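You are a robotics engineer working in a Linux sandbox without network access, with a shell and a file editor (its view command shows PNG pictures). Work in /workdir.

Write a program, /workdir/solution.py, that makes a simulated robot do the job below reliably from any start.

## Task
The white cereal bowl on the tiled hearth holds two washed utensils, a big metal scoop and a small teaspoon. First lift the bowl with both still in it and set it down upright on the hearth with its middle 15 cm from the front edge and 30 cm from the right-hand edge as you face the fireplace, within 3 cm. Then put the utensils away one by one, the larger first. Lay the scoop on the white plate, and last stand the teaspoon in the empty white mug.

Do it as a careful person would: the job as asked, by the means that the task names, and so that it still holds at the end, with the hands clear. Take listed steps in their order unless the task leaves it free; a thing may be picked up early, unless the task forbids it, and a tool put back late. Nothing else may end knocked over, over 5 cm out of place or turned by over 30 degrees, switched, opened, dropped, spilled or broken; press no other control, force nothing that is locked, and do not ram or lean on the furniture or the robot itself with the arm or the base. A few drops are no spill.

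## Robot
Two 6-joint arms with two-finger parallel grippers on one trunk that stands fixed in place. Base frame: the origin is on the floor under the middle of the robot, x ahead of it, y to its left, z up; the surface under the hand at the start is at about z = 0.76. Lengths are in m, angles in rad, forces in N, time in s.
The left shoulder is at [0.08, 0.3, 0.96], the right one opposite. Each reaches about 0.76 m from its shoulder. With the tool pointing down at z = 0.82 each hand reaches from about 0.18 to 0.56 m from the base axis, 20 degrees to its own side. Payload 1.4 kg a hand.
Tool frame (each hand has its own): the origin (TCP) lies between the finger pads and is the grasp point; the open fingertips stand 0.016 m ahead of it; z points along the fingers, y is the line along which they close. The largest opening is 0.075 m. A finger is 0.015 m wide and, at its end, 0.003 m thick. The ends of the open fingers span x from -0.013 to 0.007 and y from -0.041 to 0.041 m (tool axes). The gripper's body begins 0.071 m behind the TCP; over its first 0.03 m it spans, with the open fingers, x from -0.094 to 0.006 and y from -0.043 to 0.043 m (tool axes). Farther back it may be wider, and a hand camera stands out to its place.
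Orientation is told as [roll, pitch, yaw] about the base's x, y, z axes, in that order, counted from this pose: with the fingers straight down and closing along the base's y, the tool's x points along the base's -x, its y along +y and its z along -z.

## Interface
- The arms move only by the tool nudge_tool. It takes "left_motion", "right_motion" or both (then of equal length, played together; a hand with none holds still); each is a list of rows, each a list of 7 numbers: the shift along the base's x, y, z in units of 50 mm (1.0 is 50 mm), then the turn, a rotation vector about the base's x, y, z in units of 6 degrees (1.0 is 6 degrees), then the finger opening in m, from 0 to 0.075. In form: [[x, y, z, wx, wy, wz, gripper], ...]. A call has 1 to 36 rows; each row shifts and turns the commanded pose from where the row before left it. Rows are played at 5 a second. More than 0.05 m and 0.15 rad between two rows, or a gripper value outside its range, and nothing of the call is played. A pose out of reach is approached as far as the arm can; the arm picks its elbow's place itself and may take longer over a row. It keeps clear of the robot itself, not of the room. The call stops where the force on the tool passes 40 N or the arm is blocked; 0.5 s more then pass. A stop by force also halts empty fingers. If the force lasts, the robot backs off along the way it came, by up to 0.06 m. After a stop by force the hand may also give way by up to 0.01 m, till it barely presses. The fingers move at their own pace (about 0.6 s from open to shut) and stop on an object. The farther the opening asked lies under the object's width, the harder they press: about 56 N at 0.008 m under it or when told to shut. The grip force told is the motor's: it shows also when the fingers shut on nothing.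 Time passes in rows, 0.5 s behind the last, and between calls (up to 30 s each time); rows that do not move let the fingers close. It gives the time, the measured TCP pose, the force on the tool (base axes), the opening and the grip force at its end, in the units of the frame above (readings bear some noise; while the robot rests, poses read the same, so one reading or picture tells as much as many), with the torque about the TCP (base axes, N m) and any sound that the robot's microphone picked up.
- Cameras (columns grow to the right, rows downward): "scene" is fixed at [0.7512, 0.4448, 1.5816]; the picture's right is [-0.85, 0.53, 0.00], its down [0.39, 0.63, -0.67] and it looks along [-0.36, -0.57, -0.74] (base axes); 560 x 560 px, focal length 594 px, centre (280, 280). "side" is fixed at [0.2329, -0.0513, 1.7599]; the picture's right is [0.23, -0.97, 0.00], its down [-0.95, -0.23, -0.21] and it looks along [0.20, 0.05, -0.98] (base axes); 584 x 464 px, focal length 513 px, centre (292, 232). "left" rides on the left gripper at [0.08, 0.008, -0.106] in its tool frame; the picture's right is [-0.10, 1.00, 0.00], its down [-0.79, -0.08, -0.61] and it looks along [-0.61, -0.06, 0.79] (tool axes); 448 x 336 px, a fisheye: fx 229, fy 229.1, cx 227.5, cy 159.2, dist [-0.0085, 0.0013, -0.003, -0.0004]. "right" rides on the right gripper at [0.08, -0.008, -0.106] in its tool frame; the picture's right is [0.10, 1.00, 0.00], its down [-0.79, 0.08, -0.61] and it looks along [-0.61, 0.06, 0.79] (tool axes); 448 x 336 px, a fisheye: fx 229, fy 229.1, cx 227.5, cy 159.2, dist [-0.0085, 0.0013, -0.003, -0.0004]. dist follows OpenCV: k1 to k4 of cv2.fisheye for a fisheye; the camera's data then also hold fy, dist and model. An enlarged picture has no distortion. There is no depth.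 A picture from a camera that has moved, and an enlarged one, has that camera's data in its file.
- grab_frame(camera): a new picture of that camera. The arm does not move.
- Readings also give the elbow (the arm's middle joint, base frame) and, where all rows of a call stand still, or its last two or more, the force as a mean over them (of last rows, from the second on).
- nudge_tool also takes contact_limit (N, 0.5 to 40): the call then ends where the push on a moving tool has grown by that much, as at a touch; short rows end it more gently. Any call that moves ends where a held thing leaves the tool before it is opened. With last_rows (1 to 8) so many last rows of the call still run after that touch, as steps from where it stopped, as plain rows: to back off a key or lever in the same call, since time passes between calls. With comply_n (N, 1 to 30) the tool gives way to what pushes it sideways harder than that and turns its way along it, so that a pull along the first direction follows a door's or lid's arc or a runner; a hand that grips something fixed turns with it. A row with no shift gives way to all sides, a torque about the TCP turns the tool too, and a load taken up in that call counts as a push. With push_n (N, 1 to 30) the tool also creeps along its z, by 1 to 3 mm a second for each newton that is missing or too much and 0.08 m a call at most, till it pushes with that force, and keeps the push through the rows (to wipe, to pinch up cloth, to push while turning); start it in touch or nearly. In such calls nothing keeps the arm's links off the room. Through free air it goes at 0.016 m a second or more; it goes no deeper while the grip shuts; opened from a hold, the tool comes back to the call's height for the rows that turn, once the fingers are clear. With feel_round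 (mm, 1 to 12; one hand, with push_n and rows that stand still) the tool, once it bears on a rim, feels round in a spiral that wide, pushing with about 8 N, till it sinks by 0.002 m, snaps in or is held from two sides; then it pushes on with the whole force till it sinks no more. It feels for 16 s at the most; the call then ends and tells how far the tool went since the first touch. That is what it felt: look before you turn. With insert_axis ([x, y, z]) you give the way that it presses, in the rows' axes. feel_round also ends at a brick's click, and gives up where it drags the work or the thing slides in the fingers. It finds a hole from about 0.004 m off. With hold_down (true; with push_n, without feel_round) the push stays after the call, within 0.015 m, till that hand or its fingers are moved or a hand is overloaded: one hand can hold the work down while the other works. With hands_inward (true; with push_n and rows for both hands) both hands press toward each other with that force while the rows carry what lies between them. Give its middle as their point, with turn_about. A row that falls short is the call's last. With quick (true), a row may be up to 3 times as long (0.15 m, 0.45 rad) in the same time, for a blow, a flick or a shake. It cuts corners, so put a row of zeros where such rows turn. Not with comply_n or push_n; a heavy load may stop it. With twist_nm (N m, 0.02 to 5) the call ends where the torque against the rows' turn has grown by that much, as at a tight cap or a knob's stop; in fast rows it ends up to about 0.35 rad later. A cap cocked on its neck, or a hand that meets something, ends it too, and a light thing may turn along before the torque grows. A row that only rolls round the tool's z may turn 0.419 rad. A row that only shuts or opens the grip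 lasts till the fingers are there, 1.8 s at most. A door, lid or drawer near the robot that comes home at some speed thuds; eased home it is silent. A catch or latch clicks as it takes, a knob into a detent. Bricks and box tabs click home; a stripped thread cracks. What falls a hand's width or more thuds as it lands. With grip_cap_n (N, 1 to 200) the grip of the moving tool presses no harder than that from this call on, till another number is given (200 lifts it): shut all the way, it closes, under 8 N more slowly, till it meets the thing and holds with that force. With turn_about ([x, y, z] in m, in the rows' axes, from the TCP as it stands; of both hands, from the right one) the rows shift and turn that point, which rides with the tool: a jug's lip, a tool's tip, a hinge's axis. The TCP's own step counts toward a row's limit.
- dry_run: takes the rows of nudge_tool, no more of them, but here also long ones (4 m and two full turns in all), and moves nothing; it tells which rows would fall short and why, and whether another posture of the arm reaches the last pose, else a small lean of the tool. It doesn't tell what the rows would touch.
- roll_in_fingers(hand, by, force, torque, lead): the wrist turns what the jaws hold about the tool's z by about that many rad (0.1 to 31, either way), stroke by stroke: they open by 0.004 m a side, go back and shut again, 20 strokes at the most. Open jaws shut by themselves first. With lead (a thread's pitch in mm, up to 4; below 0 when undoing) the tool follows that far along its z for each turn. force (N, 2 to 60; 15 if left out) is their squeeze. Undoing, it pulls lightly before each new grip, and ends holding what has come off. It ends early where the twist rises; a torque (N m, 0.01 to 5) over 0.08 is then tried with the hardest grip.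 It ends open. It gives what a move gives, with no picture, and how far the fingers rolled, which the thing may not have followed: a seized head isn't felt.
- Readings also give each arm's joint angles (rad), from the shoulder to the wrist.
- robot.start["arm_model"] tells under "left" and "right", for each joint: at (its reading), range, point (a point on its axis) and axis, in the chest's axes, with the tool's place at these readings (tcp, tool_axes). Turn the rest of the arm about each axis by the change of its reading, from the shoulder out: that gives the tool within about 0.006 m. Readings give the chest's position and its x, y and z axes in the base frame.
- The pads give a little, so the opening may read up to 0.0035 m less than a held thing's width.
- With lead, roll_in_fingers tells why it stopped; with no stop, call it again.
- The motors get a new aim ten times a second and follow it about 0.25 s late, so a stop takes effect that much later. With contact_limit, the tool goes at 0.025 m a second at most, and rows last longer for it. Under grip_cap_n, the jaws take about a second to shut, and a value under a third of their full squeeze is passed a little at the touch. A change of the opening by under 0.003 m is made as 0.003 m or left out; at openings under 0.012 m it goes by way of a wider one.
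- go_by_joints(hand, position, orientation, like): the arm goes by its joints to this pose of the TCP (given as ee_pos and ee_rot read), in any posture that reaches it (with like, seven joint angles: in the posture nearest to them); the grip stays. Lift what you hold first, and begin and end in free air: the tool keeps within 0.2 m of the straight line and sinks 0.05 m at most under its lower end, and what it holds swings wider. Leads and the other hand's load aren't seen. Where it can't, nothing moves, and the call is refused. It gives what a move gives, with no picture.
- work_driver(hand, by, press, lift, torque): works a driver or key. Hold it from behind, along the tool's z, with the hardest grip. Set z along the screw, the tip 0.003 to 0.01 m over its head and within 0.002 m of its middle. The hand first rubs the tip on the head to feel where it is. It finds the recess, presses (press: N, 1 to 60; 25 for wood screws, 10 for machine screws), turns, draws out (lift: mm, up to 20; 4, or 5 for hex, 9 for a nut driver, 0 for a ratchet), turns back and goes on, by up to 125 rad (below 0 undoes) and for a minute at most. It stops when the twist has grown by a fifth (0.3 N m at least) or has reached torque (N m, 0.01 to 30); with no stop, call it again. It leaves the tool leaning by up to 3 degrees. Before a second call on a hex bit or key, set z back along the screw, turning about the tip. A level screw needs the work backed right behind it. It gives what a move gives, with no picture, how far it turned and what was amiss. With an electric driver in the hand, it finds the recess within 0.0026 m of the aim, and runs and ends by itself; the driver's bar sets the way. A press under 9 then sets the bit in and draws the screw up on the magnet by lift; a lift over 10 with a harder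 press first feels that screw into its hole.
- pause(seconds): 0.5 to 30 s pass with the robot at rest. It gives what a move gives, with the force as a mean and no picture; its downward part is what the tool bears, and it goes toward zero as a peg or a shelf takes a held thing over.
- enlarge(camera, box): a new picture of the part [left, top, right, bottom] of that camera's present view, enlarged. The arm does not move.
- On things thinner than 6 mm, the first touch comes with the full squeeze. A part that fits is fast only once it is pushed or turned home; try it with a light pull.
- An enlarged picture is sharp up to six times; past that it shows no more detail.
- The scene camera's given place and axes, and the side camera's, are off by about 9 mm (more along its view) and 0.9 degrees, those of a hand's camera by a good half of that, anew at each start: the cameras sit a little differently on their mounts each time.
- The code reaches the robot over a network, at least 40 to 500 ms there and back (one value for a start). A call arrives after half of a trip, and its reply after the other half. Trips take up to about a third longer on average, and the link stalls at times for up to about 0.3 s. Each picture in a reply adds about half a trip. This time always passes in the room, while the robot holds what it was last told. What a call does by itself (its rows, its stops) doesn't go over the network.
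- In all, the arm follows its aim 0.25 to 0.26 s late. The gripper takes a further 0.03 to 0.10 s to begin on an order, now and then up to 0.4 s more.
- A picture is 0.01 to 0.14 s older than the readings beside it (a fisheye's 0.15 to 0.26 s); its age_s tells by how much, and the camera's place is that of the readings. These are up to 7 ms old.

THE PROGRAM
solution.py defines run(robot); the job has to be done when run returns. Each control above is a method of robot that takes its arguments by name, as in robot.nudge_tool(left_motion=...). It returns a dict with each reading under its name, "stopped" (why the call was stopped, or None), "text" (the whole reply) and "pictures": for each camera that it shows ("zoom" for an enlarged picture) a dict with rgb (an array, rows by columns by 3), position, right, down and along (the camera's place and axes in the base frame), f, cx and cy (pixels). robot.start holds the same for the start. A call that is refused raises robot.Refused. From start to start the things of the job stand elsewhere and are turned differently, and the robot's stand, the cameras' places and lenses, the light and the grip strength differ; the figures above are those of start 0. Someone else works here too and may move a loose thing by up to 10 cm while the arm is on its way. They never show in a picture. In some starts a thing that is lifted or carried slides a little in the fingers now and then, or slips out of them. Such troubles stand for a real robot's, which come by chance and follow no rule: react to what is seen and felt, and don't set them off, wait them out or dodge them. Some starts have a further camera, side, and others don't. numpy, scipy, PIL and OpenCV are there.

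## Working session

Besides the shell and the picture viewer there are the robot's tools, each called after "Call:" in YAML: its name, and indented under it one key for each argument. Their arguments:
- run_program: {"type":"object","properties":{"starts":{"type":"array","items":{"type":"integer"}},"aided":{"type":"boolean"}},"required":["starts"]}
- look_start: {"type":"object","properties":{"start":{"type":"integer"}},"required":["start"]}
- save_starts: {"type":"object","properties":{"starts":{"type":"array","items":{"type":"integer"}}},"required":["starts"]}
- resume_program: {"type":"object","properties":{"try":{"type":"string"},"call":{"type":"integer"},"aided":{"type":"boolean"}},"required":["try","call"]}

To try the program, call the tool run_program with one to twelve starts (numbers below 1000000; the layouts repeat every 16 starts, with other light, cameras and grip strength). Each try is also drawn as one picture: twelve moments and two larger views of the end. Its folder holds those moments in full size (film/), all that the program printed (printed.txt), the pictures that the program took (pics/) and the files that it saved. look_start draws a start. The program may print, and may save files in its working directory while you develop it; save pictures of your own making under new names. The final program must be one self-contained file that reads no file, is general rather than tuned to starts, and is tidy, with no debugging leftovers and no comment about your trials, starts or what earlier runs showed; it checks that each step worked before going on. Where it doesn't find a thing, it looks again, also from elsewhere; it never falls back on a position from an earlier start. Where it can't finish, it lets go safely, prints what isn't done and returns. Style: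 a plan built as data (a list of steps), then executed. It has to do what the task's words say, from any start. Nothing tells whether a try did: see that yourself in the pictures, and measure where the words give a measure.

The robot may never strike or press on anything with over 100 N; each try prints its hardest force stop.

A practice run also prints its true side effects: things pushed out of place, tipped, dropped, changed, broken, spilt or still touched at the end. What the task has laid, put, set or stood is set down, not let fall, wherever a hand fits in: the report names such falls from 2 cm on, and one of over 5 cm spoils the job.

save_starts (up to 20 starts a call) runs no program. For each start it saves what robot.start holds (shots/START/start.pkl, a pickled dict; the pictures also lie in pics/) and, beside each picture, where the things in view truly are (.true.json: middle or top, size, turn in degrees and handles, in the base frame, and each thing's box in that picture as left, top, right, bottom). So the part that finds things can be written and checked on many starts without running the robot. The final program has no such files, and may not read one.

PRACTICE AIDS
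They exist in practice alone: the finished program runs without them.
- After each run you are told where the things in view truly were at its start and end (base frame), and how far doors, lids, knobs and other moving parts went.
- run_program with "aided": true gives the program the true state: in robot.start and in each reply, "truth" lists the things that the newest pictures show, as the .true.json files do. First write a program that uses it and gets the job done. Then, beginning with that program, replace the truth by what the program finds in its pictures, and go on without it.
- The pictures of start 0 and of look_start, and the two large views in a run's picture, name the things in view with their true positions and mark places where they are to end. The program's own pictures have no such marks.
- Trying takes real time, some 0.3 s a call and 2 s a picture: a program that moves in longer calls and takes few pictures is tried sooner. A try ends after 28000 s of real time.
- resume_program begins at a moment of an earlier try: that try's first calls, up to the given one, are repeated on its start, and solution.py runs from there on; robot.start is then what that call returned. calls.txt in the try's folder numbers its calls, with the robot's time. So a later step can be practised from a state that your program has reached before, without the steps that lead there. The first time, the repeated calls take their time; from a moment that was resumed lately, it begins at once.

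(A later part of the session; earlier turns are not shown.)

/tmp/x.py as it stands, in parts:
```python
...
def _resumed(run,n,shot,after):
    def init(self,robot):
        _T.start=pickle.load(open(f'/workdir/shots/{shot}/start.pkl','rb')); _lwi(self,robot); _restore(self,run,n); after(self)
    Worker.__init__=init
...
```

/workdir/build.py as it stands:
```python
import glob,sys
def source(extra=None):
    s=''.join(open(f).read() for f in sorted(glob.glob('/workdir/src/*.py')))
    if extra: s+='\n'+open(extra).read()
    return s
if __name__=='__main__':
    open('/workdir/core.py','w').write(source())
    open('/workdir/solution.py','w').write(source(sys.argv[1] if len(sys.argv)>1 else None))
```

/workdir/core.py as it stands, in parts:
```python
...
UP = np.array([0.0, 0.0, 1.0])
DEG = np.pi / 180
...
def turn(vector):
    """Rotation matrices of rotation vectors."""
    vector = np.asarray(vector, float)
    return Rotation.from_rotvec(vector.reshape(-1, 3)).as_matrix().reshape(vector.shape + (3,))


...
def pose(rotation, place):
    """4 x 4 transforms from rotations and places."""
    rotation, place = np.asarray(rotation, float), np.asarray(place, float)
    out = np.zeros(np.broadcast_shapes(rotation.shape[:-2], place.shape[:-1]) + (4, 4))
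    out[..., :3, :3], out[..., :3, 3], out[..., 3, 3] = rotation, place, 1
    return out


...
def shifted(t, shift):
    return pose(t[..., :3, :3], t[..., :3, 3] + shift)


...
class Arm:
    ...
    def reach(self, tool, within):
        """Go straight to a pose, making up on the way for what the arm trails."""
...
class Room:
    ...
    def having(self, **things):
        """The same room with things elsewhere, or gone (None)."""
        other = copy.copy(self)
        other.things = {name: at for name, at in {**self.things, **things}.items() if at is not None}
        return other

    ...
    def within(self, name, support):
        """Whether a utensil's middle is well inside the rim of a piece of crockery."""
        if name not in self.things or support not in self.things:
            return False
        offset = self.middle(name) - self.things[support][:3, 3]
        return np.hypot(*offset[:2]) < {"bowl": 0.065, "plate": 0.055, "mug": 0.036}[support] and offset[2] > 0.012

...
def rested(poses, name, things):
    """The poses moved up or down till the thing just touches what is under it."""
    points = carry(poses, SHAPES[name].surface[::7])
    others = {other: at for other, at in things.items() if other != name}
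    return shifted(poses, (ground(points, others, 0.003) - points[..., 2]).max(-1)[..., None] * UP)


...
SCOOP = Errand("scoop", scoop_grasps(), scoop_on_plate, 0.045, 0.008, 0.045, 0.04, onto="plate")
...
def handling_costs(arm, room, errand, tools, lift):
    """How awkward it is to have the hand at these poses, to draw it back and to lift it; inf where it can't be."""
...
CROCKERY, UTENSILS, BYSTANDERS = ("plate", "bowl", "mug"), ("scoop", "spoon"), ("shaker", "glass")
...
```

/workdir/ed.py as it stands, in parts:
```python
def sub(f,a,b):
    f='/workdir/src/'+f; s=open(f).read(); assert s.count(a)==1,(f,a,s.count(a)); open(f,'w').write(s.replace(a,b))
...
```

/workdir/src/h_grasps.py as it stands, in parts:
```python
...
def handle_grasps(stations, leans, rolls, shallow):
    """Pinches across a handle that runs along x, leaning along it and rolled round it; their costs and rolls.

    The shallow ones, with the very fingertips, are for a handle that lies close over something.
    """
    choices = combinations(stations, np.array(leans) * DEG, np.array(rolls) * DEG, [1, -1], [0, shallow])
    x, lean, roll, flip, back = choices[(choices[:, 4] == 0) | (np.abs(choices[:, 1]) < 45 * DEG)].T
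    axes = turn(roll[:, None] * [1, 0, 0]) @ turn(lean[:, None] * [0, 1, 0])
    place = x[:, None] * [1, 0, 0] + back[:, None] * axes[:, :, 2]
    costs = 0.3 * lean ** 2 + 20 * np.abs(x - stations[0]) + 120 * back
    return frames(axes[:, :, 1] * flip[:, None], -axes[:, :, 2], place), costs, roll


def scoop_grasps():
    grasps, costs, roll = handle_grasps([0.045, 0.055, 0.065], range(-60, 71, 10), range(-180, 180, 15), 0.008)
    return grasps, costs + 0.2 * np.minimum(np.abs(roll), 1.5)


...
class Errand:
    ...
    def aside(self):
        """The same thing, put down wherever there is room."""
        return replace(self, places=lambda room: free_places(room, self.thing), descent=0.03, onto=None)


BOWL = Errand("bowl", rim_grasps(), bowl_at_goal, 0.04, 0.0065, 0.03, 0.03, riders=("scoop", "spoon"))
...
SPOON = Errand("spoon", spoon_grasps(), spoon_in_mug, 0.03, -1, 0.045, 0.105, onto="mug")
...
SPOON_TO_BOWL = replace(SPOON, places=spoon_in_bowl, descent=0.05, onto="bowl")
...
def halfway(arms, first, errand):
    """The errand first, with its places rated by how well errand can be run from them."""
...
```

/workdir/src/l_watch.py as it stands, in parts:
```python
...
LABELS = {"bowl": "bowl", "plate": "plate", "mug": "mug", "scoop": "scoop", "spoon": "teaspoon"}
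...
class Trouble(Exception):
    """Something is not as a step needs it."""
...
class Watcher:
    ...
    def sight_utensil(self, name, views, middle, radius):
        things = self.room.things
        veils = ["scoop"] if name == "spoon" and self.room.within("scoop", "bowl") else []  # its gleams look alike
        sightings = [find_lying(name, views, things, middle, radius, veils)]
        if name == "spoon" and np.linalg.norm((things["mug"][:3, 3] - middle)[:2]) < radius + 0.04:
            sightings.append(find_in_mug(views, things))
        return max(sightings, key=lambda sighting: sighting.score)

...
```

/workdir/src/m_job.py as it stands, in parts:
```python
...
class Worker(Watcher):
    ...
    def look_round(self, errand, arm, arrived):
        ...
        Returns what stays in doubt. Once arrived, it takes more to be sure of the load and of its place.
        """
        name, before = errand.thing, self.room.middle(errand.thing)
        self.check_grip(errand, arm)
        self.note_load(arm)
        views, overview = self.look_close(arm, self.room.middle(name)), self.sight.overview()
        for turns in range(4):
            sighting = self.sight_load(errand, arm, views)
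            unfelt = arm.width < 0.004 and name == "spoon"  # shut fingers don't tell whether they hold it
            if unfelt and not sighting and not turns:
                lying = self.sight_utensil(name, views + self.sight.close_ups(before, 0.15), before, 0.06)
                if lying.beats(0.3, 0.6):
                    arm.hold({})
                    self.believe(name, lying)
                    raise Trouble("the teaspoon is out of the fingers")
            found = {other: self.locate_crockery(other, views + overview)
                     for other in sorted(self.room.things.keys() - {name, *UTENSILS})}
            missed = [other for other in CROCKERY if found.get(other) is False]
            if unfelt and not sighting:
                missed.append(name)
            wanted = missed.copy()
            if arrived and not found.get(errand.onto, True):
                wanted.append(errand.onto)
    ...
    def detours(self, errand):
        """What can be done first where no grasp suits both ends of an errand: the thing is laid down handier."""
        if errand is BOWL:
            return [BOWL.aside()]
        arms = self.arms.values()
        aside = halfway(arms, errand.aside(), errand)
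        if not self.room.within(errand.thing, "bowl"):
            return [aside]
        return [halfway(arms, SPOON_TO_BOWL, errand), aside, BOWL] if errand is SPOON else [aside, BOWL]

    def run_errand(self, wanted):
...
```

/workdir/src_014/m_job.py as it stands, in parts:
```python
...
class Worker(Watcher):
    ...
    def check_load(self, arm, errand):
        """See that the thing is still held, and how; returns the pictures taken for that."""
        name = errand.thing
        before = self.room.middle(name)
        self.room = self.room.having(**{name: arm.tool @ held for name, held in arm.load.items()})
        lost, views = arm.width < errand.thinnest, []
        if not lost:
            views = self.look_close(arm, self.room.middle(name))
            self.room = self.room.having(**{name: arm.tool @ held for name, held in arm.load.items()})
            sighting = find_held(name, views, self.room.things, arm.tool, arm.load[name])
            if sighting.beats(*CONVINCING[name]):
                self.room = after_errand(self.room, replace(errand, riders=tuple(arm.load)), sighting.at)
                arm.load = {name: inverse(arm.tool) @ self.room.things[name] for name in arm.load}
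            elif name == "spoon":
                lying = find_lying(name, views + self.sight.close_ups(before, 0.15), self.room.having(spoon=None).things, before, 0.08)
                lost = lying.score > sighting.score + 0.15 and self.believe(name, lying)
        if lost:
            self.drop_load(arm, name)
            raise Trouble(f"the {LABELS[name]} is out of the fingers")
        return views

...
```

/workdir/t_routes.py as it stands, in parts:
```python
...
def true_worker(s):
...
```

Call:
resume_program:
  try: "027_start17"
  call: 44
  aided: true

```text
start 17: the program ran to its end; ended at 452 s after 109 calls; force stops 0; side effects: none; picture: runs/032_start17/film.png
truly, at the start (base frame, m): cereal bowl middle [0.66, 0.088, 0.794], turned -90.0 degrees; hearth front strip top [0.445, 0.4, 0.76], turned -90.0 degrees; popcorn scoop middle [0.683, 0.085, 0.841], turned -79.0 degrees; side plate middle [0.448, 0.282, 0.77], turned 81.0 degrees; teaspoon middle [0.66, 0.087, 0.824], turned -90.0 degrees; mug middle [0.399, 0.035, 0.807], turned 134.0 degrees; tumbler middle [0.66, -0.3, 0.806], turned -90.0 degrees; salt shaker middle [0.64, -0.052, 0.804], turned -90.0 degrees; popcorn bowl middle [0.765, 0.537, 0.825], turned -90.0 degrees
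truly, at the end (base frame, m): cereal bowl middle [0.543, -0.166, 0.794], turned -159.0 degrees; hearth front strip top [0.445, 0.4, 0.76], turned -90.0 degrees; popcorn scoop middle [0.699, 0.131, 0.781], turned -82.0 degrees; side plate middle [0.448, 0.282, 0.77], turned 81.0 degrees; teaspoon middle [0.596, -0.168, 0.814], turned -149.0 degrees; mug middle [0.399, 0.035, 0.807], turned 134.0 degrees
truly, parts that move: orange can ring pull turns from 0 (shut) to 100 (open) degrees: -0 at the start, -0 to -0 on the way, -0 at the end; key lock switch slides from 0 (shut) to 7 (open) mm: 0 at the start, 0 to 0 on the way, 0 at the end; repeat switch slides from 0 (shut) to 7 (open) mm: 0 at the start, 0 to 0 on the way, 0 at the end; sound switch slides from 0 (shut) to 7 (open) mm: 0 at the start, 0 to 0 on the way, 0 at the end
Trouble: neither hand can take the scoop.
Trouble: the scoop is out of the fingers.
Trouble: neither hand can take the scoop.
Trouble: neither hand can take the scoop.
Trouble: neither hand can take the scoop.
Not done: have the scoop in the bowl; set the bowl down at its place; lay the scoop on the plate; stand the teaspoon in the mug.
```

```bash
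cd /workdir && cat > lg.sh <<'EOF'
#!/bin/bash
grep -v "find_standing\|hand view\|route \|> park\|play \|> look_round\|> let_go" runs/$1/log.txt | cut -c1-${2:-160}
EOF
chmod +x lg.sh; ./lg.sh 032_start17 | head -90
```

```text
[0 t=128] > take_stock
[2 t=128]  > peer [0.633 0.064 0.792] 0
[5 t=144]  #9 find_fallen bowl v[0, 1, 2] sc0.61 seen1.01 ag0.81 2nd0.24 (0.577 0.070 0.787 hd-19 dip33 up0.68) ERR(-2 -1 2) 
[7 t=144]  #11 find_lying scoop v[3, 4] sc-0.03 seen1.21 ag0.15 2nd0.08 (0.616 0.066 0.842 hd-158 dip-41 up0.75) ERR(-59 -71 45) yaw-74 7s
[7 t=144]  > search scoop []
[7 t=144]   > peer [0.656 0.054 0.837] 0
[12 t=169]   #14 find_lying scoop v[5, 6, 7] sc-0.05 seen1.80 ag0.15 2nd0.09 (0.620 0.068 0.849 hd-160 dip-44 up0.70) ERR(-56 -68 52) yaw-75 10s
[14 t=169]   #15 find_lying scoop v[5, 8, 9] sc0.62 seen2.11 ag0.52 2nd0.31 (0.692 0.120 0.783 hd-83 dip-3 up0.96) ERR(-1 0 -0) yaw1 25s
[14 t=169]   > peer [0.69  0.143 0.781]
[19 t=220]   #18 find_lying scoop v[10, 11, 12] sc0.66 seen2.18 ag0.55 2nd0.35 (0.692 0.121 0.785 hd-84 dip-5 up0.96) ERR(-1 1 1) yaw1 6s
[19 t=220]  #19 find_lying spoon v[3, 4] sc0.54 seen1.29 ag0.72 2nd0.27 (0.640 0.141 0.776 hd-98 dip-3 up1.00) ERR(-1 -0 -6) yaw-2 4s
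[19 t=220] > run_errand bowl
[19 t=220]  > choose bowl
[19 t=220]  < choose Way(left cost1.77 grasp[-0.054 -0.041  0.054] place(0.550 -0.150 0.758 hd-60 dip-0 up1.00)) 0s
[19 t=220]  > take bowl Way(left cost1.77 grasp[-0.054 -0.041  0.054] place(0.550 -0.150 0.758 hd-60 dip-0 up1.00))
[23 t=235]   #24 find_fallen bowl v[14, 15, 13] sc0.57 seen1.01 ag0.82 2nd0.26 (0.576 0.071 0.787 hd-8 dip40 up0.68) ERR(-2 -1 2) 
[25 t=243]   reach miss [-0.227  0.244  0.916  0.023 -0.233  0.046] F [-8.   2.8 -0.9]
[27 t=248]   reach miss [ 0.462  0.086 -0.787 -0.178 -0.004  0.22 ] F [-10.4   2.9  -0.2]
[28 t=251]   fingers 0.0 w0.0127
[29 t=255]  < take Way(left cost1.77 grasp[-0.054 -0.041  0.054] place(0.550 -0.150 0.758 hd-60 dip-0 up1.00)) 2s
[29 t=255]  > bring bowl left [ 0.487 -0.124  0.812]
[34 t=255]    #31 find_held bowl v[17, 18, 16] sc0.41 seen0.83 ag0.79 2nd0.20 (0.575 0.071 0.808 hd-8 dip37 up0.69) ERR(-2 -2 1) 
[34 t=255]   < look_round [] 3s
[40 t=268]    #38 find_held bowl v[22, 23, 21] sc0.44 seen1.09 ag0.69 2nd0.23 (0.549 -0.156 0.796 hd-63 dip-2 up1.00) ERR(-3 -1 0) 
[40 t=268]   < look_round [] 3s
[40 t=268]   > set_down bowl left [ 0.484 -0.129  0.808]
[42 t=276]    reach miss [ 1.691 -0.566  0.44  -0.273 -0.301  0.147] F [-2.8  2.9 -3.1]
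[44 t=281]    reach miss [ 1.078  0.107  1.387 -0.397 -0.47   0.112] F [ 2.4 -1.3 -3.2]
[46 t=285]     fingers 0.04 w0.0396
[48 t=294] > take_stock
[52 t=294]  #60 find_lying scoop v[28, 29] sc0.71 seen1.45 ag0.77 2nd0.46 (0.688 0.124 0.781 hd-84 dip-3 up0.98) ERR(-1 1 -2) yaw-1 
[52 t=294]  #61 find_lying spoon v[28, 29] sc0.23 seen1.43 ag0.34 2nd0.18 (0.672 0.180 0.778 hd92 dip11 up0.90) ERR(66 332 -36) yaw-120 4s
[52 t=294]  > search spoon []
[52 t=294]   > peer [0.64  0.141 0.776] 0
[57 t=315]   #64 find_lying spoon v[30, 31, 32] sc0.55 seen1.67 ag0.54 2nd0.29 (0.682 0.151 0.786 hd-78 dip7 up-0.52) ERR(76 303 -28) yaw71 8s
[59 t=315]   #65 find_lying spoon v[30, 33, 34] sc0.57 seen1.56 ag0.58 2nd0.24 (0.693 0.155 0.784 hd-85 dip7 up0.57) ERR(87 306 -30) yaw64 26s
[59 t=315]   #66 find_in_mug spoon v[30, 33, 34] sc0.17 seen0.51 ag0.50 2nd0.01 (0.374 0.057 0.840 hd12 dip67 up-0.04) ERR(-232 208 26) yaw161 
[59 t=315]   > peer [0.693 0.155 0.784]
[64 t=366]   #69 find_lying spoon v[35, 36, 37] sc0.25 seen1.73 ag0.33 2nd0.17 (0.695 0.162 0.783 hd-90 dip8 up0.78) ERR(89 313 -31) yaw58 6s
[64 t=366]   > peer [ 0.553 -0.151  0.76 ] 1
[69 t=382]   #72 find_lying spoon v[38, 39, 40] sc0.78 seen1.66 ag0.71 2nd0.32 (0.604 -0.152 0.811 hd-149 dip37 up0.80) ERR(-2 -1 -3) yaw-0 7s
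[69 t=382] > run_errand scoop
[69 t=382]  > choose scoop
[69 t=382]  < choose None 0s
[69 t=382]  > choose scoop
[69 t=382]  < choose None 2s
[69 t=382] ! TROUBLE in run_errand neither hand can take the scoop
[69 t=382] > take_stock
[73 t=382]  #83 find_lying scoop v[43, 44] sc0.74 seen1.45 ag0.81 2nd0.46 (0.688 0.124 0.781 hd-84 dip-4 up0.98) ERR(-1 1 -2) yaw-1 
[75 t=382]  #84 find_lying spoon v[45, 46] sc0.51 seen1.08 ag0.74 2nd0.24 (0.604 -0.152 0.811 hd-149 dip37 up0.80) ERR(-2 -0 -3) yaw-0 
[75 t=382] > run_errand scoop
[75 t=382]  > choose scoop
[75 t=382]  < choose Way(left cost2.92 grasp[ 0.064 -0.006  0.006] place(0.515 -0.174 0.837 hd-150 dip-0 up1.00)) 0s
[75 t=382]  > take scoop Way(left cost2.92 grasp[ 0.064 -0.006  0.006] place(0.515 -0.174 0.837 hd-150 dip-0 up1.00))
[79 t=402]   #88 find_lying scoop v[48, 49, 47] sc0.73 seen1.63 ag0.70 2nd0.44 (0.688 0.124 0.782 hd-84 dip-4 up0.98) ERR(-1 1 -1) yaw-0 
[81 t=408]   reach miss [-2.473 -0.56  -1.514  0.264  0.542  0.104] F [-6.1  3.1  0.9]
[85 t=416]   reach miss [ 1.64  -0.679  1.078 -0.311 -0.393 -0.001] F [ 1.2 -2.2  0.9]
[86 t=418]   fingers 0.0 w0.0212
[87 t=422]   STOP stopped in row 12 (left hand): the held thing left the tool; the commanded pose is now the measured one
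[88 t=423]  ! TROUBLE in take the scoop is out of the fingers
[88 t=423]  > unburden scoop left
[89 t=425]    fingers 0.045 w0.0450
[91 t=433] ! TROUBLE in run_errand the scoop is out of the fingers
[91 t=433] > take_stock
[95 t=433]  #106 find_lying scoop v[52, 53] sc0.53 seen1.26 ag0.72 2nd0.28 (0.709 0.128 0.780 hd-82 dip-3 up0.98) ERR(-0 2 -3) yaw-1 
[97 t=433]  #107 find_lying spoon v[54, 55] sc0.51 seen1.09 ag0.73 2nd0.24 (0.605 -0.152 0.810 hd-149 dip37 up0.78) ERR(-1 -1 -4) yaw-1 
[97 t=433] > run_errand scoop
[97 t=433]  > choose scoop
[97 t=433]  < choose None 0s
[97 t=433]  > choose scoop
[97 t=433]  < choose None 2s
[97 t=433] ! TROUBLE in run_errand neither hand can take the scoop
[97 t=433] > take_stock
[101 t=433]  #118 find_lying scoop v[58, 59] sc0.54 seen1.26 ag0.71 2nd0.30 (0.709 0.128 0.780 hd-82 dip-3 up0.98) ERR(-0 2 -2) yaw-1 
[103 t=433]  #119 find_lying spoon v[60, 61] sc0.55 seen1.09 ag0.79 2nd0.25 (0.605 -0.152 0.810 hd-150 dip36 up0.79) ERR(-1 -1 -4) yaw-1 
[103 t=433] > run_errand scoop
[103 t=433]  > choose scoop
[103 t=433]  < choose None 0s
[103 t=433]  > choose scoop
[103 t=433]  < choose None 2s
[103 t=433] ! TROUBLE in run_errand neither hand can take the scoop
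[103 t=433] > take_stock
[107 t=433]  #130 find_lying scoop v[64, 65] sc0.54 seen1.26 ag0.71 2nd0.31 (0.709 0.128 0.780 hd-82 dip-2 up0.98) ERR(-0 2 -3) yaw-1 
[109 t=433]  #131 find_lying spoon v[66, 67] sc0.49 seen1.09 ag0.72 2nd0.24 (0.604 -0.152 0.810 hd-149 dip36 up0.80) ERR(-2 -1 -4) yaw-1 
[109 t=433] > run_errand scoop
[109 t=433]  > choose scoop
[109 t=433]  < choose None 0s
[109 t=433]  > choose scoop
[109 t=433]  < choose None 2s
[109 t=433] ! TROUBLE in run_errand neither hand can take the scoop
```

View /workdir/runs/032_start17/film.png

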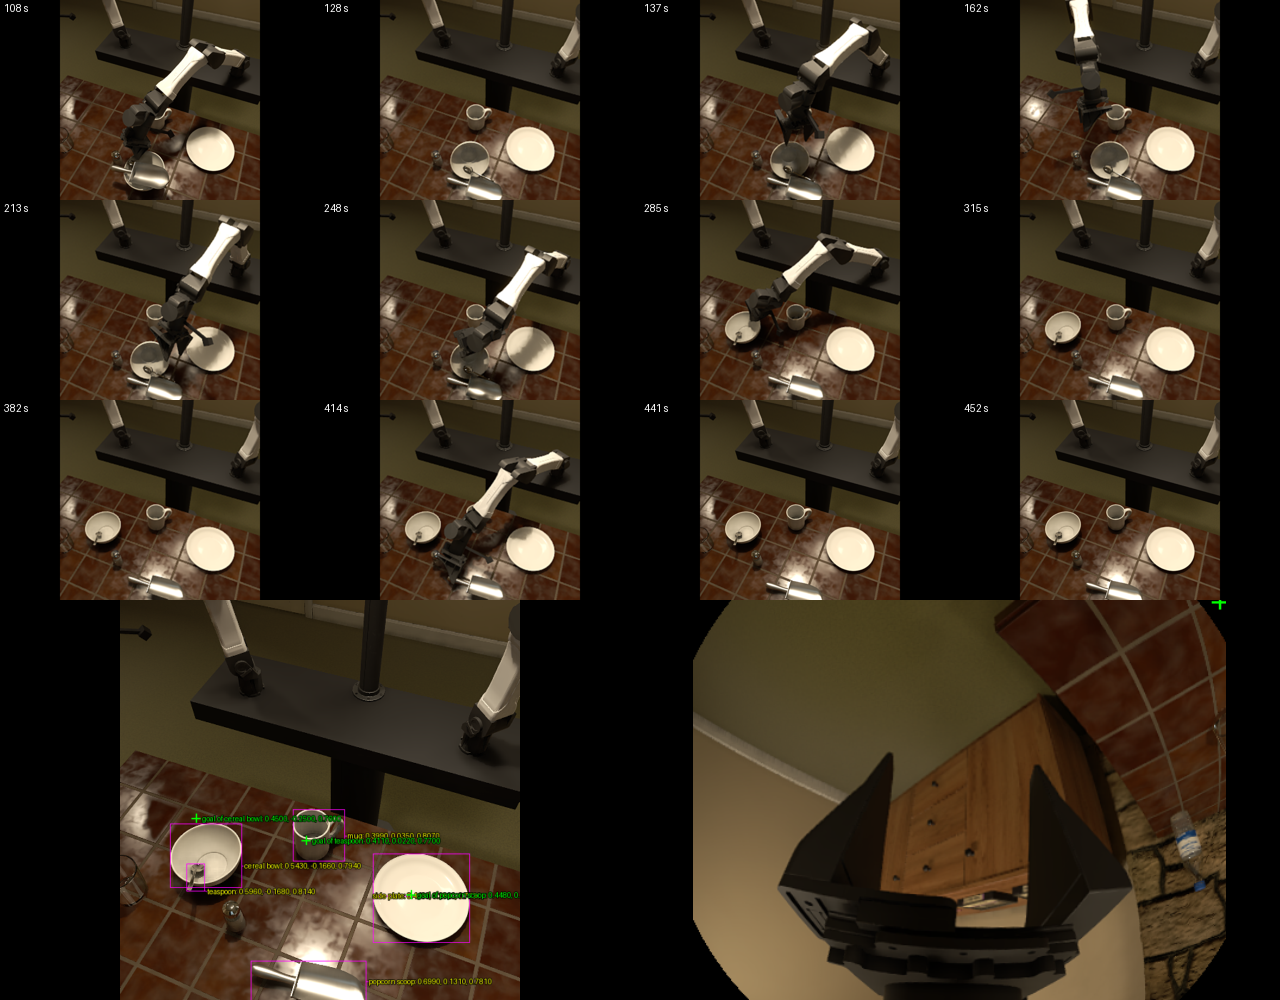

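```bash
cd /workdir && sed -n 1,84p src/d_kin.py; cat > t_far.py <<'EOF'
from dev import *; from core import *; import sys,time
from t_routes import true_worker
np.set_printoptions(precision=3,suppress=True,linewidth=200)
w=true_worker(1); w.room.things['bowl']=pose(np.eye(3),[0.55,-0.15,0.76]); w.room.things.pop('spoon')
variants=dict(now=SCOOP,op34=replace(SCOOP,opening=0.034),op34r=replace(SCOOP,opening=0.034,roomy=0.0),op28r=replace(SCOOP,opening=0.028,roomy=0.0))
for hd in (-84,-45,0,45,135):
  for nm,er in variants.items():
    out=[]
    for x in (0.62,0.66,0.68,0.70,0.72,0.75,0.78):
        at=rested(pose(turn(hd*DEG*UP)@turn(np.array([0,-3*DEG,0])),[x,0.1,0.8]),'scoop',{}); room=w.room.having(scoop=at)
        n=[np.isfinite(handling_costs(a,room,er,at@er.grasps[0],er.rise)) for a in w.arms.values()]; n=n[0]|n[1]
        out.append(f"{n.sum()}/{(n&(np.hypot(*er.grasps[0][:,1:3,3].T)<0.002)).sum()}")
    print(hd,nm,out)
EOF
OMP_NUM_THREADS=1 python t_far.py
```

```text
# ----------------------------------------------------------------------------- arm kinematics

FINGERS_DOWN = np.diag([-1.0, 1.0, -1.0])
MOVING = [0, 1, 3, 4, 5, 6]
LEAST_BEND = 0.52  # with a straighter elbow the readings can't be trusted


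class Linkage:
    """Kinematics of one arm: a turntable, three pitch joints, a wrist swing and a roll."""

    def __init__(self, model, chest):
        self.at = np.array(model["at"])[MOVING]
        self.low, self.high = np.array(model["range"])[MOVING].T
        self.points = np.array(model["point"])[MOVING] + chest
        self.axes = unit(np.array(model["axis"])[MOVING])
        rotation = Rotation.from_matrix(np.array(model["tool_axes"]).T).as_matrix()
        self.home = pose(rotation, np.array(model["tcp"]) + chest)
        base, shoulder, elbow, forearm_end, swing, roll = self.points
        wrist = roll + self.axes[5] * ((swing - roll) @ self.axes[5])
        self.base = np.r_[base[:2], shoulder[2]]
        self.offset = np.linalg.norm(shoulder - self.base)
        self.lengths = np.linalg.norm(np.diff([shoulder, elbow, forearm_end, wrist], axis=0), axis=1)
        self.wrist_in_tool = carry(inverse(self.home), wrist[None])[0]
        self.zero, _ = self._angles(self.home)
        moved = [self._angles(self.tool(self.at + 0.01 * e))[0] - self.zero for e in np.eye(6)]
        self.signs = np.sign(np.diag(moved))

    def _angles(self, tool):
        """Joint angles up to sign and zero, and the elbow's bend (below 0: beyond a straight arm)."""
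        wrist = tool[..., :3, :3] @ self.wrist_in_tool + tool[..., :3, 3] - self.base
        azimuth = np.arctan2(wrist[..., 1], wrist[..., 0])
        out = heading(azimuth)
        side = np.cross(UP, out)
        along = tool[..., :3, 2]
        hand = np.arctan2(np.sum(along * out, -1), -along[..., 2])
        upper, fore, last = self.lengths
        r = np.sum(wrist * out, -1) - self.offset - last * np.sin(hand)
        h = wrist[..., 2] + last * np.cos(hand)
        span = np.hypot(r, h)
        bend = np.arccos(np.clip((span ** 2 - upper ** 2 - fore ** 2) / (2 * upper * fore), -1, 1))
        lift = np.arctan2(h, r) + np.arctan2(fore * np.sin(bend), upper + fore * np.cos(bend))
        swing = np.arcsin(np.clip(np.sum(along * side, -1), -1, 1))
        hinge = unit(np.cross(side, along))
        roll = np.arctan2(np.sum(hinge * tool[..., :3, 1], -1), np.sum(hinge * tool[..., :3, 0], -1))
        return np.stack([azimuth, lift, bend, hand - lift + bend, swing, roll], -1), np.where(
            bend > 0, bend, 10 * (upper + fore - span))

    def joints(self, tool):
        """Joint angles for tool poses, and their least distance from a limit (below 0: out of reach)."""
        angles, bend = self._angles(tool)
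        joints = self.at + self.signs * wrapped(angles - self.zero)
        margin = np.minimum(joints - self.low, self.high - joints).min(-1)
        return joints, np.minimum(margin, bend - LEAST_BEND)

    def frames(self, joints):
        """How each link has moved from its place in the model."""
        moved, result = np.eye(4), []
        for k in range(6):
            rotation = turn((joints[..., k, None] - self.at[k]) * self.axes[k])
            moved = moved @ pose(rotation, self.points[k] - rotation @ self.points[k])
            result.append(moved)
        return result

    def tool(self, joints):
        return self.frames(joints)[-1] @ self.home

    def hinges(self, joints):
        """Points and axes of the six joints."""
        frames = np.stack(self.frames(joints), -3)
        axes = np.einsum("...kij,kj->...ki", frames[..., :3, :3], self.axes)
        return np.einsum("...kij,kj->...ki", frames[..., :3, :3], self.points) + frames[..., :3, 3], axes


def read_pose(reply, side):
    rotation = Rotation.from_euler("xyz", reply[side + "_ee_rot"]).as_matrix() @ FINGERS_DOWN
    return pose(rotation, reply[side + "_ee_pos"])


def tool_pose(place, azimuth, lean, roll=0.0):
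    """A tool that leans forward from straight down, toward azimuth, and is rolled about its own axis."""
    azimuth, lean, roll = (np.asarray(a, float)[..., None] for a in (azimuth, lean, roll))
    return pose(turn(azimuth * UP) @ turn(lean * [0, -1, 0]) @ FINGERS_DOWN @ turn(roll * UP), place)

-84 now ['12/2', '4/0', '0/0', '0/0', '0/0', '0/0', '0/0']
-84 op34 ['29/3', '16/0', '9/0', '8/0', '0/0', '0/0', '0/0']
-84 op34r ['40/4', '22/1', '13/0', '11/0', '2/0', '0/0', '0/0']
-84 op28r ['40/4', '24/1', '16/0', '12/0', '3/0', '0/0', '0/0']
-45 now ['6/2', '0/0', '0/0', '0/0', '0/0', '0/0', '0/0']
-45 op34 ['7/2', '0/0', '0/0', '0/0', '0/0', '0/0', '0/0']
-45 op34r ['14/3', '0/0', '0/0', '0/0', '0/0', '0/0', '0/0']
-45 op28r ['14/4', '0/0', '0/0', '0/0', '0/0', '0/0', '0/0']
0 now ['5/2', '0/0', '0/0', '0/0', '0/0', '0/0', '0/0']
0 op34 ['7/2', '0/0', '0/0', '0/0', '0/0', '0/0', '0/0']
0 op34r ['11/4', '0/0', '0/0', '0/0', '0/0', '0/0', '0/0']
0 op28r ['10/3', '0/0', '0/0', '0/0', '0/0', '0/0', '0/0']
45 now ['12/2', '2/0', '0/0', '0/0', '0/0', '0/0', '0/0']
45 op34 ['28/3', '12/0', '7/0', '4/0', '0/0', '0/0', '0/0']
45 op34r ['36/4', '19/0', '11/0', '8/0', '0/0', '0/0', '0/0']
45 op28r ['27/2', '14/0', '7/0', '5/0', '0/0', '0/0', '0/0']
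135 now ['47/18', '26/9', '17/5', '10/2', '8/4', '1/0', '0/0']
135 op34 ['73/21', '38/11', '29/7', '20/4', '19/8', '8/3', '0/0']
135 op34r ['81/23', '42/12', '32/8', '23/5', '21/9', '11/5', '2/1']
135 op28r ['60/13', '30/7', '21/3', '14/2', '9/2', '2/0', '0/0']
```

```bash
cd /workdir && cat > /tmp/e.py <<'EOF'
from ed import *
sub('h_grasps.py','''range(-180, 180, 15), 0.008)
    return grasps, costs + 0.2 * np.minimum(np.abs(roll), 1.5)
''','''range(-180, 180, 15), 0.006)
    return grasps, costs + 0.2 * np.minimum(np.abs(roll), 1.5)


def wall_grasps():
    """Pinches on the scoop's side walls, for when its handle is out of reach."""
    grasps, costs, roll = handle_grasps([-0.04, -0.07, -0.1], range(-70, 71, 10), [-45, -30, -15, 15, 30, 45], 0.004)
    return shifted(grasps, 0.012 * UP - np.outer(np.sign(roll), [0, 0.036, 0])), costs + roll ** 2
''')
sub('h_grasps.py','costs = 0.3 * lean ** 2 + 20 * np.abs(x - stations[0]) + 120 * back','costs = 0.3 * lean ** 2 + 20 * np.abs(x - stations[0]) + 1.2 * (back > 0)')
sub('m_job.py','''        aside = halfway(arms, errand.aside(), errand)
        if not self.room.within(errand.thing, "bowl"):
            return [aside]
        return [halfway(arms, SPOON_TO_BOWL, errand), aside, BOWL] if errand is SPOON else [aside, BOWL]
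''','''        detours = [halfway(arms, errand.aside(), errand)]
        if errand.thing == "scoop":
            detours.append(replace(detours[0], grasps=wall_grasps(), opening=0.026, thinnest=-1))
        elif errand is SPOON:
            detours.insert(0, halfway(arms, SPOON_TO_BOWL, errand))
        return detours + [BOWL] * self.room.within(errand.thing, "bowl")
''')
sub('m_job.py','[BOWL] * self.room.within(errand.thing, "bowl")','([BOWL] if self.room.within(errand.thing, "bowl") else [])')
sub('m_job.py','unfelt = arm.width < 0.004 and name == "spoon"','unfelt = arm.width < 0.004 and name in UTENSILS')
sub('m_job.py','raise Trouble("the teaspoon is out of the fingers")','raise Trouble(f"the {LABELS[name]} is out of the fingers")')
sub('l_watch.py','''["scoop"] if name == "spoon" and self.room.within("scoop", "bowl") else []''','''["scoop"] if name == "spoon" and "scoop" in things else []''')
EOF
PYTHONPATH=/workdir python /tmp/e.py && python build.py dbg.py && sed -i "s/^variants=.*/variants=dict(now=SCOOP,wall=replace(SCOOP,grasps=wall_grasps(),opening=0.026))/" t_far.py && OMP_NUM_THREADS=1 python t_far.py
cat > /tmp/y.py <<'EOF'
_resumed('032_start17',69,17,lambda w:None)
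_MOST_PICS=260
EOF
cat dbg.py exp_resume.py /tmp/y.py > /tmp/x.py; python build.py /tmp/x.py; sed -n 1,3p runs/032_start17/calls.txt;  grep -n "382\.\|38[01]\." runs/032_start17/calls.txt | head -20
```

```text
-84 now ['11/2', '4/0', '0/0', '0/0', '0/0', '0/0', '0/0']
-84 wall ['176/0', '170/0', '145/0', '121/0', '101/0', '54/0', '28/0']
-45 now ['6/2', '0/0', '0/0', '0/0', '0/0', '0/0', '0/0']
-45 wall ['108/0', '86/0', '55/0', '47/0', '37/0', '25/0', '17/0']
0 now ['4/2', '0/0', '0/0', '0/0', '0/0', '0/0', '0/0']
0 wall ['73/0', '58/0', '48/0', '42/0', '33/0', '19/0', '7/0']
45 now ['11/2', '2/0', '0/0', '0/0', '0/0', '0/0', '0/0']
45 wall ['57/0', '78/0', '100/0', '98/0', '92/0', '58/0', '33/0']
135 now ['47/18', '26/9', '16/5', '10/2', '7/4', '1/0', '0/0']
135 wall ['43/0', '3/0', '1/0', '0/0', '0/0', '0/0', '0/0']
1 1.9 s nudge_tool
2 3.7 s nudge_tool
3 4.0 s grab_frame
111:111 381.8 s nudge_tool
112:112 382.0 s enlarge
113:113 382.4 s enlarge
```

Call:
resume_program:
  try: "032_start17"
  call: 111
  aided: true

```text
start 17: the program ran to its end; ended at 786 s after 191 calls; force stops 0; side effects: none; picture: runs/033_start17/film.png
truly, at the start (base frame, m): cereal bowl middle [0.66, 0.088, 0.794], turned -90.0 degrees; hearth front strip top [0.445, 0.4, 0.76], turned -90.0 degrees; popcorn scoop middle [0.683, 0.085, 0.841], turned -79.0 degrees; side plate middle [0.448, 0.282, 0.77], turned 81.0 degrees; teaspoon middle [0.66, 0.087, 0.824], turned -90.0 degrees; mug middle [0.399, 0.035, 0.807], turned 134.0 degrees; tumbler middle [0.66, -0.3, 0.806], turned -90.0 degrees; salt shaker middle [0.64, -0.052, 0.804], turned -90.0 degrees; popcorn bowl middle [0.765, 0.537, 0.825], turned -90.0 degrees
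truly, at the end (base frame, m): cereal bowl middle [0.456, -0.251, 0.794], turned -158.0 degrees; hearth front strip top [0.445, 0.4, 0.76], turned -90.0 degrees; popcorn scoop middle [0.429, 0.266, 0.79], turned -135.0 degrees; side plate middle [0.448, 0.282, 0.77], turned 81.0 degrees; teaspoon middle [0.422, 0.044, 0.832], turned -115.0 degrees; mug middle [0.399, 0.035, 0.807], turned 134.0 degrees
truly, parts that move: orange can ring pull turns from 0 (shut) to 100 (open) degrees: -0 at the start, -0 to -0 on the way, -0 at the end; key lock switch slides from 0 (shut) to 7 (open) mm: 0 at the start, 0 to 0 on the way, 0 at the end; repeat switch slides from 0 (shut) to 7 (open) mm: 0 at the start, 0 to 0 on the way, 0 at the end; sound switch slides from 0 (shut) to 7 (open) mm: 0 at the start, 0 to 0 on the way, 0 at the end
All done.
```

```bash
cd /workdir && ./lg.sh 033_start17 | grep -v "reach miss\|< look_round\|> choose\|> take " | head -70
```

```text
[0 t=383] > take_stock
[4 t=383]  #9 find_lying scoop v[2, 3] sc0.71 seen1.45 ag0.78 2nd0.43 (0.688 0.124 0.781 hd-84 dip-3 up0.98) ERR(-1 1 -2) yaw-1 
[6 t=383]  #10 find_lying spoon v[4, 5] sc0.55 seen1.09 ag0.78 2nd0.25 (0.603 -0.150 0.811 hd-149 dip36 up0.78) ERR(-1 -1 -2) yaw-2 
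[6 t=383] > run_errand scoop
[6 t=383]  < choose None 0s
[6 t=383]  < choose None 2s
[6 t=383]  < choose Way(left cost2.57 grasp[-0.04  -0.036  0.012] place(0.550 0.050 0.778 hd-120 dip-0 up1.00)) 2s
[10 t=398]   #16 find_lying scoop v[7, 8, 6] sc0.70 seen1.46 ag0.75 2nd0.28 (0.688 0.124 0.781 hd-84 dip-3 up0.98) ERR(-1 2 -2) yaw-1 
[15 t=415]   fingers 0.0 w0.0028
[16 t=420]  < take Way(left cost2.64 grasp[-0.04  -0.036  0.012] place(0.550 0.050 0.778 hd-120 dip-0 up1.00)) 3s
[16 t=420]  > bring scoop left [0.539 0.103 0.79 ]
[21 t=420]    #23 find_held scoop v[10, 11, 9] sc0.56 seen1.27 ag0.72 2nd0.17 (0.693 0.122 0.819 hd-82 dip-2 up1.00) ERR(0 -0 -2) yaw0 
[27 t=434]    #32 find_held scoop v[15, 16, 14] sc0.54 seen1.43 ag0.69 2nd0.23 (0.552 0.056 0.807 hd-120 dip-3 up1.00) ERR(-0 -1 -0) yaw-0 
[27 t=434]   > set_down scoop left [0.539 0.104 0.789]
[34 t=458]     fingers 0.026 w0.0254
[36 t=467] > take_stock
[40 t=467]  #58 find_lying scoop v[21, 22] sc0.62 seen1.51 ag0.77 2nd0.44 (0.558 0.050 0.781 hd-119 dip-4 up0.99) ERR(1 0 -3) yaw0 
[42 t=467]  #59 find_lying spoon v[23, 24] sc0.54 seen1.09 ag0.77 2nd0.25 (0.603 -0.150 0.810 hd-149 dip36 up0.77) ERR(-1 -1 -3) yaw-2 
[42 t=467] > run_errand scoop
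[42 t=467]  < choose Way(right cost0.87 grasp[0.055 0.    0.   ] place(0.521 -0.183 0.837 hd-135 dip-0 up1.00)) 0s
[46 t=477]   #63 find_lying scoop v[26, 27, 25] sc0.64 seen1.60 ag0.71 2nd0.28 (0.557 0.049 0.781 hd-120 dip-4 up0.98) ERR(-0 -0 -3) yaw-0 
[55 t=496]   fingers 0.0 w0.0209
[57 t=505]  < take Way(right cost0.85 grasp[0.055 0.    0.   ] place(0.521 -0.183 0.837 hd-135 dip-0 up1.00)) 1s
[57 t=505]  > bring scoop right [ 0.482 -0.222  0.837]
[62 t=505]    #75 find_held scoop v[29, 30, 28] sc0.51 seen1.17 ag0.76 2nd0.24 (0.558 0.051 0.825 hd-120 dip-5 up0.98) ERR(0 -0 -3) yaw0 
[68 t=516]    #83 find_held scoop v[34, 35, 33] sc0.57 seen1.15 ag0.75 2nd0.30 (0.521 -0.180 0.872 hd-135 dip-2 up1.00) ERR(1 -1 -2) yaw-0 
[68 t=516]   > set_down scoop right [ 0.478 -0.224  0.833]
[74 t=535]     fingers 0.045 w0.0448
[76 t=542] > take_stock
[80 t=542]  #106 find_lying scoop v[40, 41] sc0.63 seen1.41 ag0.74 2nd0.38 (0.520 -0.183 0.841 hd-135 dip-1 up1.00) ERR(0 -1 -0) yaw1 
[82 t=542]  #107 find_lying spoon v[42, 43] sc0.17 seen0.33 ag0.79 2nd0.10 (0.606 -0.152 0.809 hd-145 dip38 up0.74) ERR(2 -3 -4) yaw2 5s
[82 t=542] > run_errand bowl
[82 t=542]  < choose Way(right cost2.30 grasp[-0.067 -0.017  0.057] place(0.459 -0.236 0.760 hd-59 dip-0 up1.00)) 10s
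[93 t=581]   fingers 0.0 w0.0107
[94 t=586]  < take Way(right cost2.30 grasp[-0.067 -0.017  0.057] place(0.459 -0.236 0.760 hd-59 dip-0 up1.00)) 1s
[94 t=586]  > bring bowl right [ 0.411 -0.187  0.817]
[99 t=586]    #120 find_held bowl v[48, 49, 47] sc0.38 seen0.75 ag0.84 2nd0.18 (0.554 -0.151 0.785 hd-58 dip-4 up1.00) ERR(-3 -2 -0) 
[105 t=596]    #128 find_held bowl v[53, 54, 52] sc0.20 seen0.59 ag0.72 2nd0.11 (0.460 -0.230 0.771 hd-61 dip6 up0.99) ERR(-5 -0 -1) 
[105 t=596]   > set_down bowl right [ 0.406 -0.188  0.823]
[110 t=614]     fingers 0.04 w0.0403
[112 t=620] > take_stock
[116 t=620]  #150 find_lying scoop v[59, 60] sc0.50 seen1.38 ag0.62 2nd0.32 (0.424 -0.269 0.838 hd-137 dip-0 up0.98) ERR(1 -1 -2) yaw-0 5s
[118 t=620]  #151 find_lying spoon v[61, 62] sc0.17 seen0.30 ag0.82 2nd0.10 (0.498 -0.239 0.804 hd-162 dip30 up0.85) ERR(-2 -0 -4) yaw-4 4s
[118 t=620] > run_errand scoop
[118 t=620]  < choose Way(right cost0.93 grasp[0.045 0.    0.   ] place(0.419 0.265 0.796 hd-135 dip-6 up0.99)) 0s
[122 t=638]   #156 find_lying scoop v[64, 65, 63] sc0.57 seen1.74 ag0.56 2nd0.26 (0.424 -0.268 0.838 hd-137 dip1 up0.99) ERR(1 -1 -2) yaw-0 5s
[128 t=658]   fingers 0.0 w0.0193
[130 t=666]  < take Way(right cost1.05 grasp[0.045 0.    0.   ] place(0.419 0.265 0.796 hd-135 dip-6 up0.99)) 6s
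[130 t=666]  > bring scoop right [0.388 0.233 0.801]
[135 t=666]    #165 find_held scoop v[67, 68, 66] sc0.53 seen1.26 ag0.65 2nd0.31 (0.424 -0.268 0.882 hd-137 dip-1 up0.99) ERR(0 -1 -1) yaw-0 
[141 t=682]    #175 find_held scoop v[72, 73, 71] sc0.57 seen1.21 ag0.76 2nd0.33 (0.420 0.261 0.835 hd-135 dip-5 up1.00) ERR(0 -1 -2) yaw-0 
[141 t=682]   > set_down scoop right [0.389 0.233 0.801]
[146 t=701]     fingers 0.045 w0.0454
[148 t=709] > take_stock
[152 t=709]  #199 find_lying scoop v[78, 79] sc0.80 seen1.63 ag0.84 2nd0.42 (0.419 0.264 0.788 hd-135 dip-2 up1.00) ERR(0 -1 -3) yaw-0 
[154 t=709]  #200 find_lying spoon v[80, 81] sc0.58 seen1.14 ag0.79 2nd0.28 (0.499 -0.241 0.805 hd-159 dip30 up0.84) ERR(-1 -2 -4) yaw-0 
[154 t=709] > run_errand spoon
[154 t=709]  < choose Way(right cost1.20 grasp[-0.053  0.     0.003] place(0.417 0.036 0.839 hd-135 dip90 up0.00)) 0s
[158 t=718]   #205 find_lying spoon v[83, 84, 82] sc0.43 seen0.82 ag0.78 2nd0.22 (0.503 -0.241 0.803 hd-158 dip33 up0.81) ERR(2 -2 -5) yaw0 
[165 t=734]   fingers 0.0 w0.0077
[167 t=742]  < take Way(right cost1.26 grasp[-0.053  0.     0.003] place(0.417 0.036 0.839 hd-135 dip90 up0.00)) 1s
[167 t=742]  > bring spoon right [0.415 0.034 0.892]
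[172 t=742]    #215 find_held spoon v[86, 87, 85] sc0.19 seen0.41 ag0.79 2nd0.01 (0.508 -0.241 0.842 hd-156 dip39 up0.74) ERR(5 -2 -10) yaw1 
[178 t=755]    #224 find_held spoon v[91, 92, 90] sc0.24 seen0.66 ag0.67 2nd0.17 (0.414 0.025 0.948 hd-130 dip82 up0.14) ERR(-1 3 1) yaw3 
[178 t=755]   > set_down spoon right [0.417 0.036 0.894]
[183 t=774]     fingers 0.03 w0.0299
[185 t=782] > take_stock
[189 t=782]  #248 find_lying scoop v[97, 98] sc0.79 seen1.64 ag0.82 2nd0.42 (0.419 0.264 0.789 hd-135 dip-2 up1.00) ERR(-0 -1 -2) yaw-0 
[191 t=782]  #249 find_lying spoon v[99, 100] sc0.15 seen0.52 ag0.53 2nd0.04 (0.425 0.067 0.831 hd-116 dip73 up0.20) ERR(-5 8 -1) yaw-2 4s
[191 t=782]  #250 find_in_mug spoon v[99, 100] sc0.26 seen0.64 ag0.68 2nd0.10 (0.429 0.061 0.836 hd-116 dip65 up0.42) ERR(-2 2 4) yaw-2 
```

View /workdir/runs/033_start17/film.png

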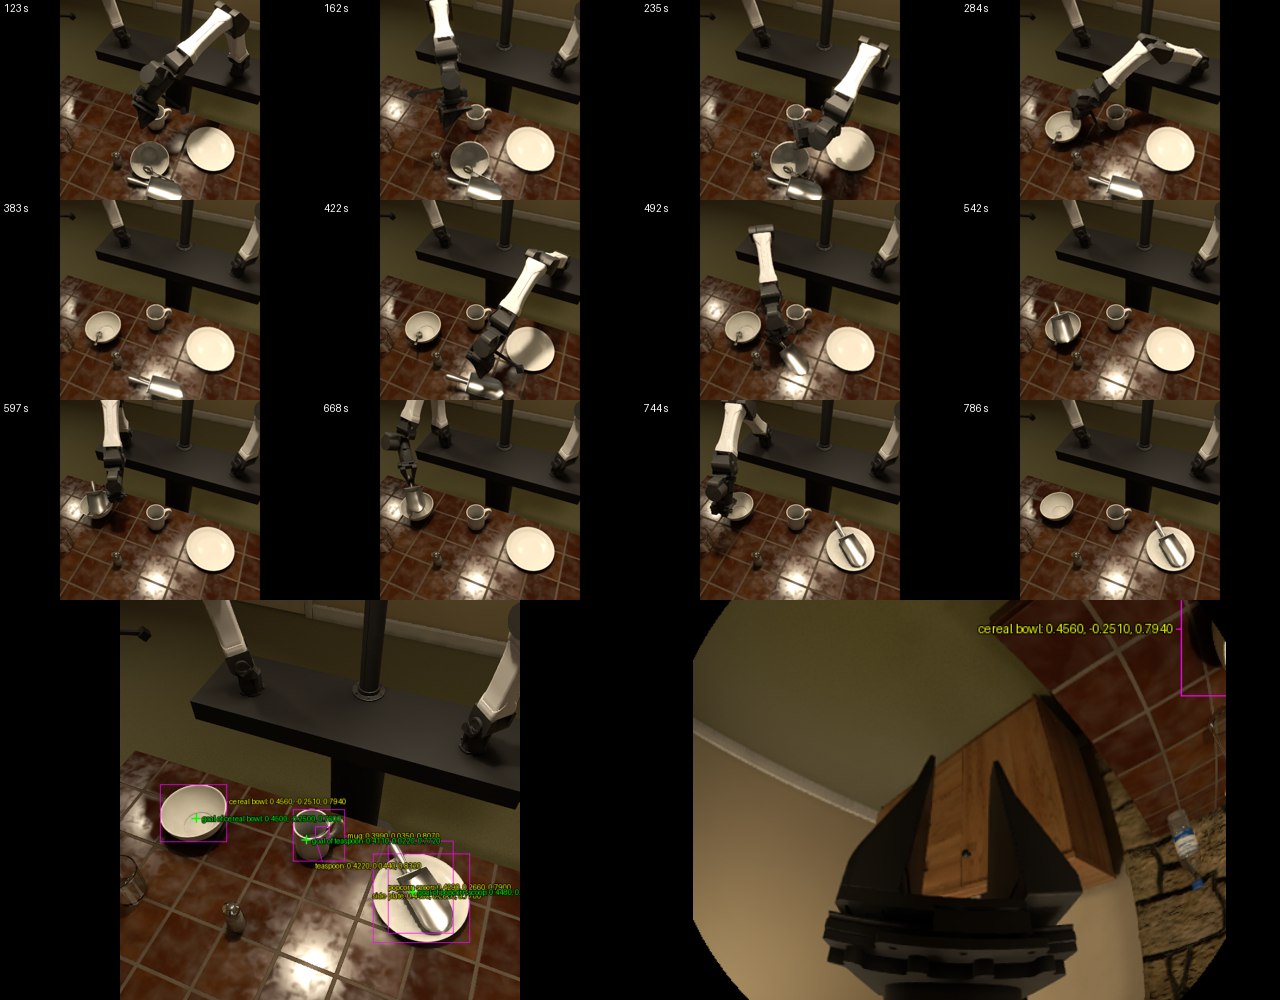

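```bash
cd /workdir && echo "_NO_SIDE=True; _MOST_PICS=220" > /tmp/y.py && cat dbg.py /tmp/y.py > /tmp/x.py; python build.py /tmp/x.py
```

```text
(no output)
```

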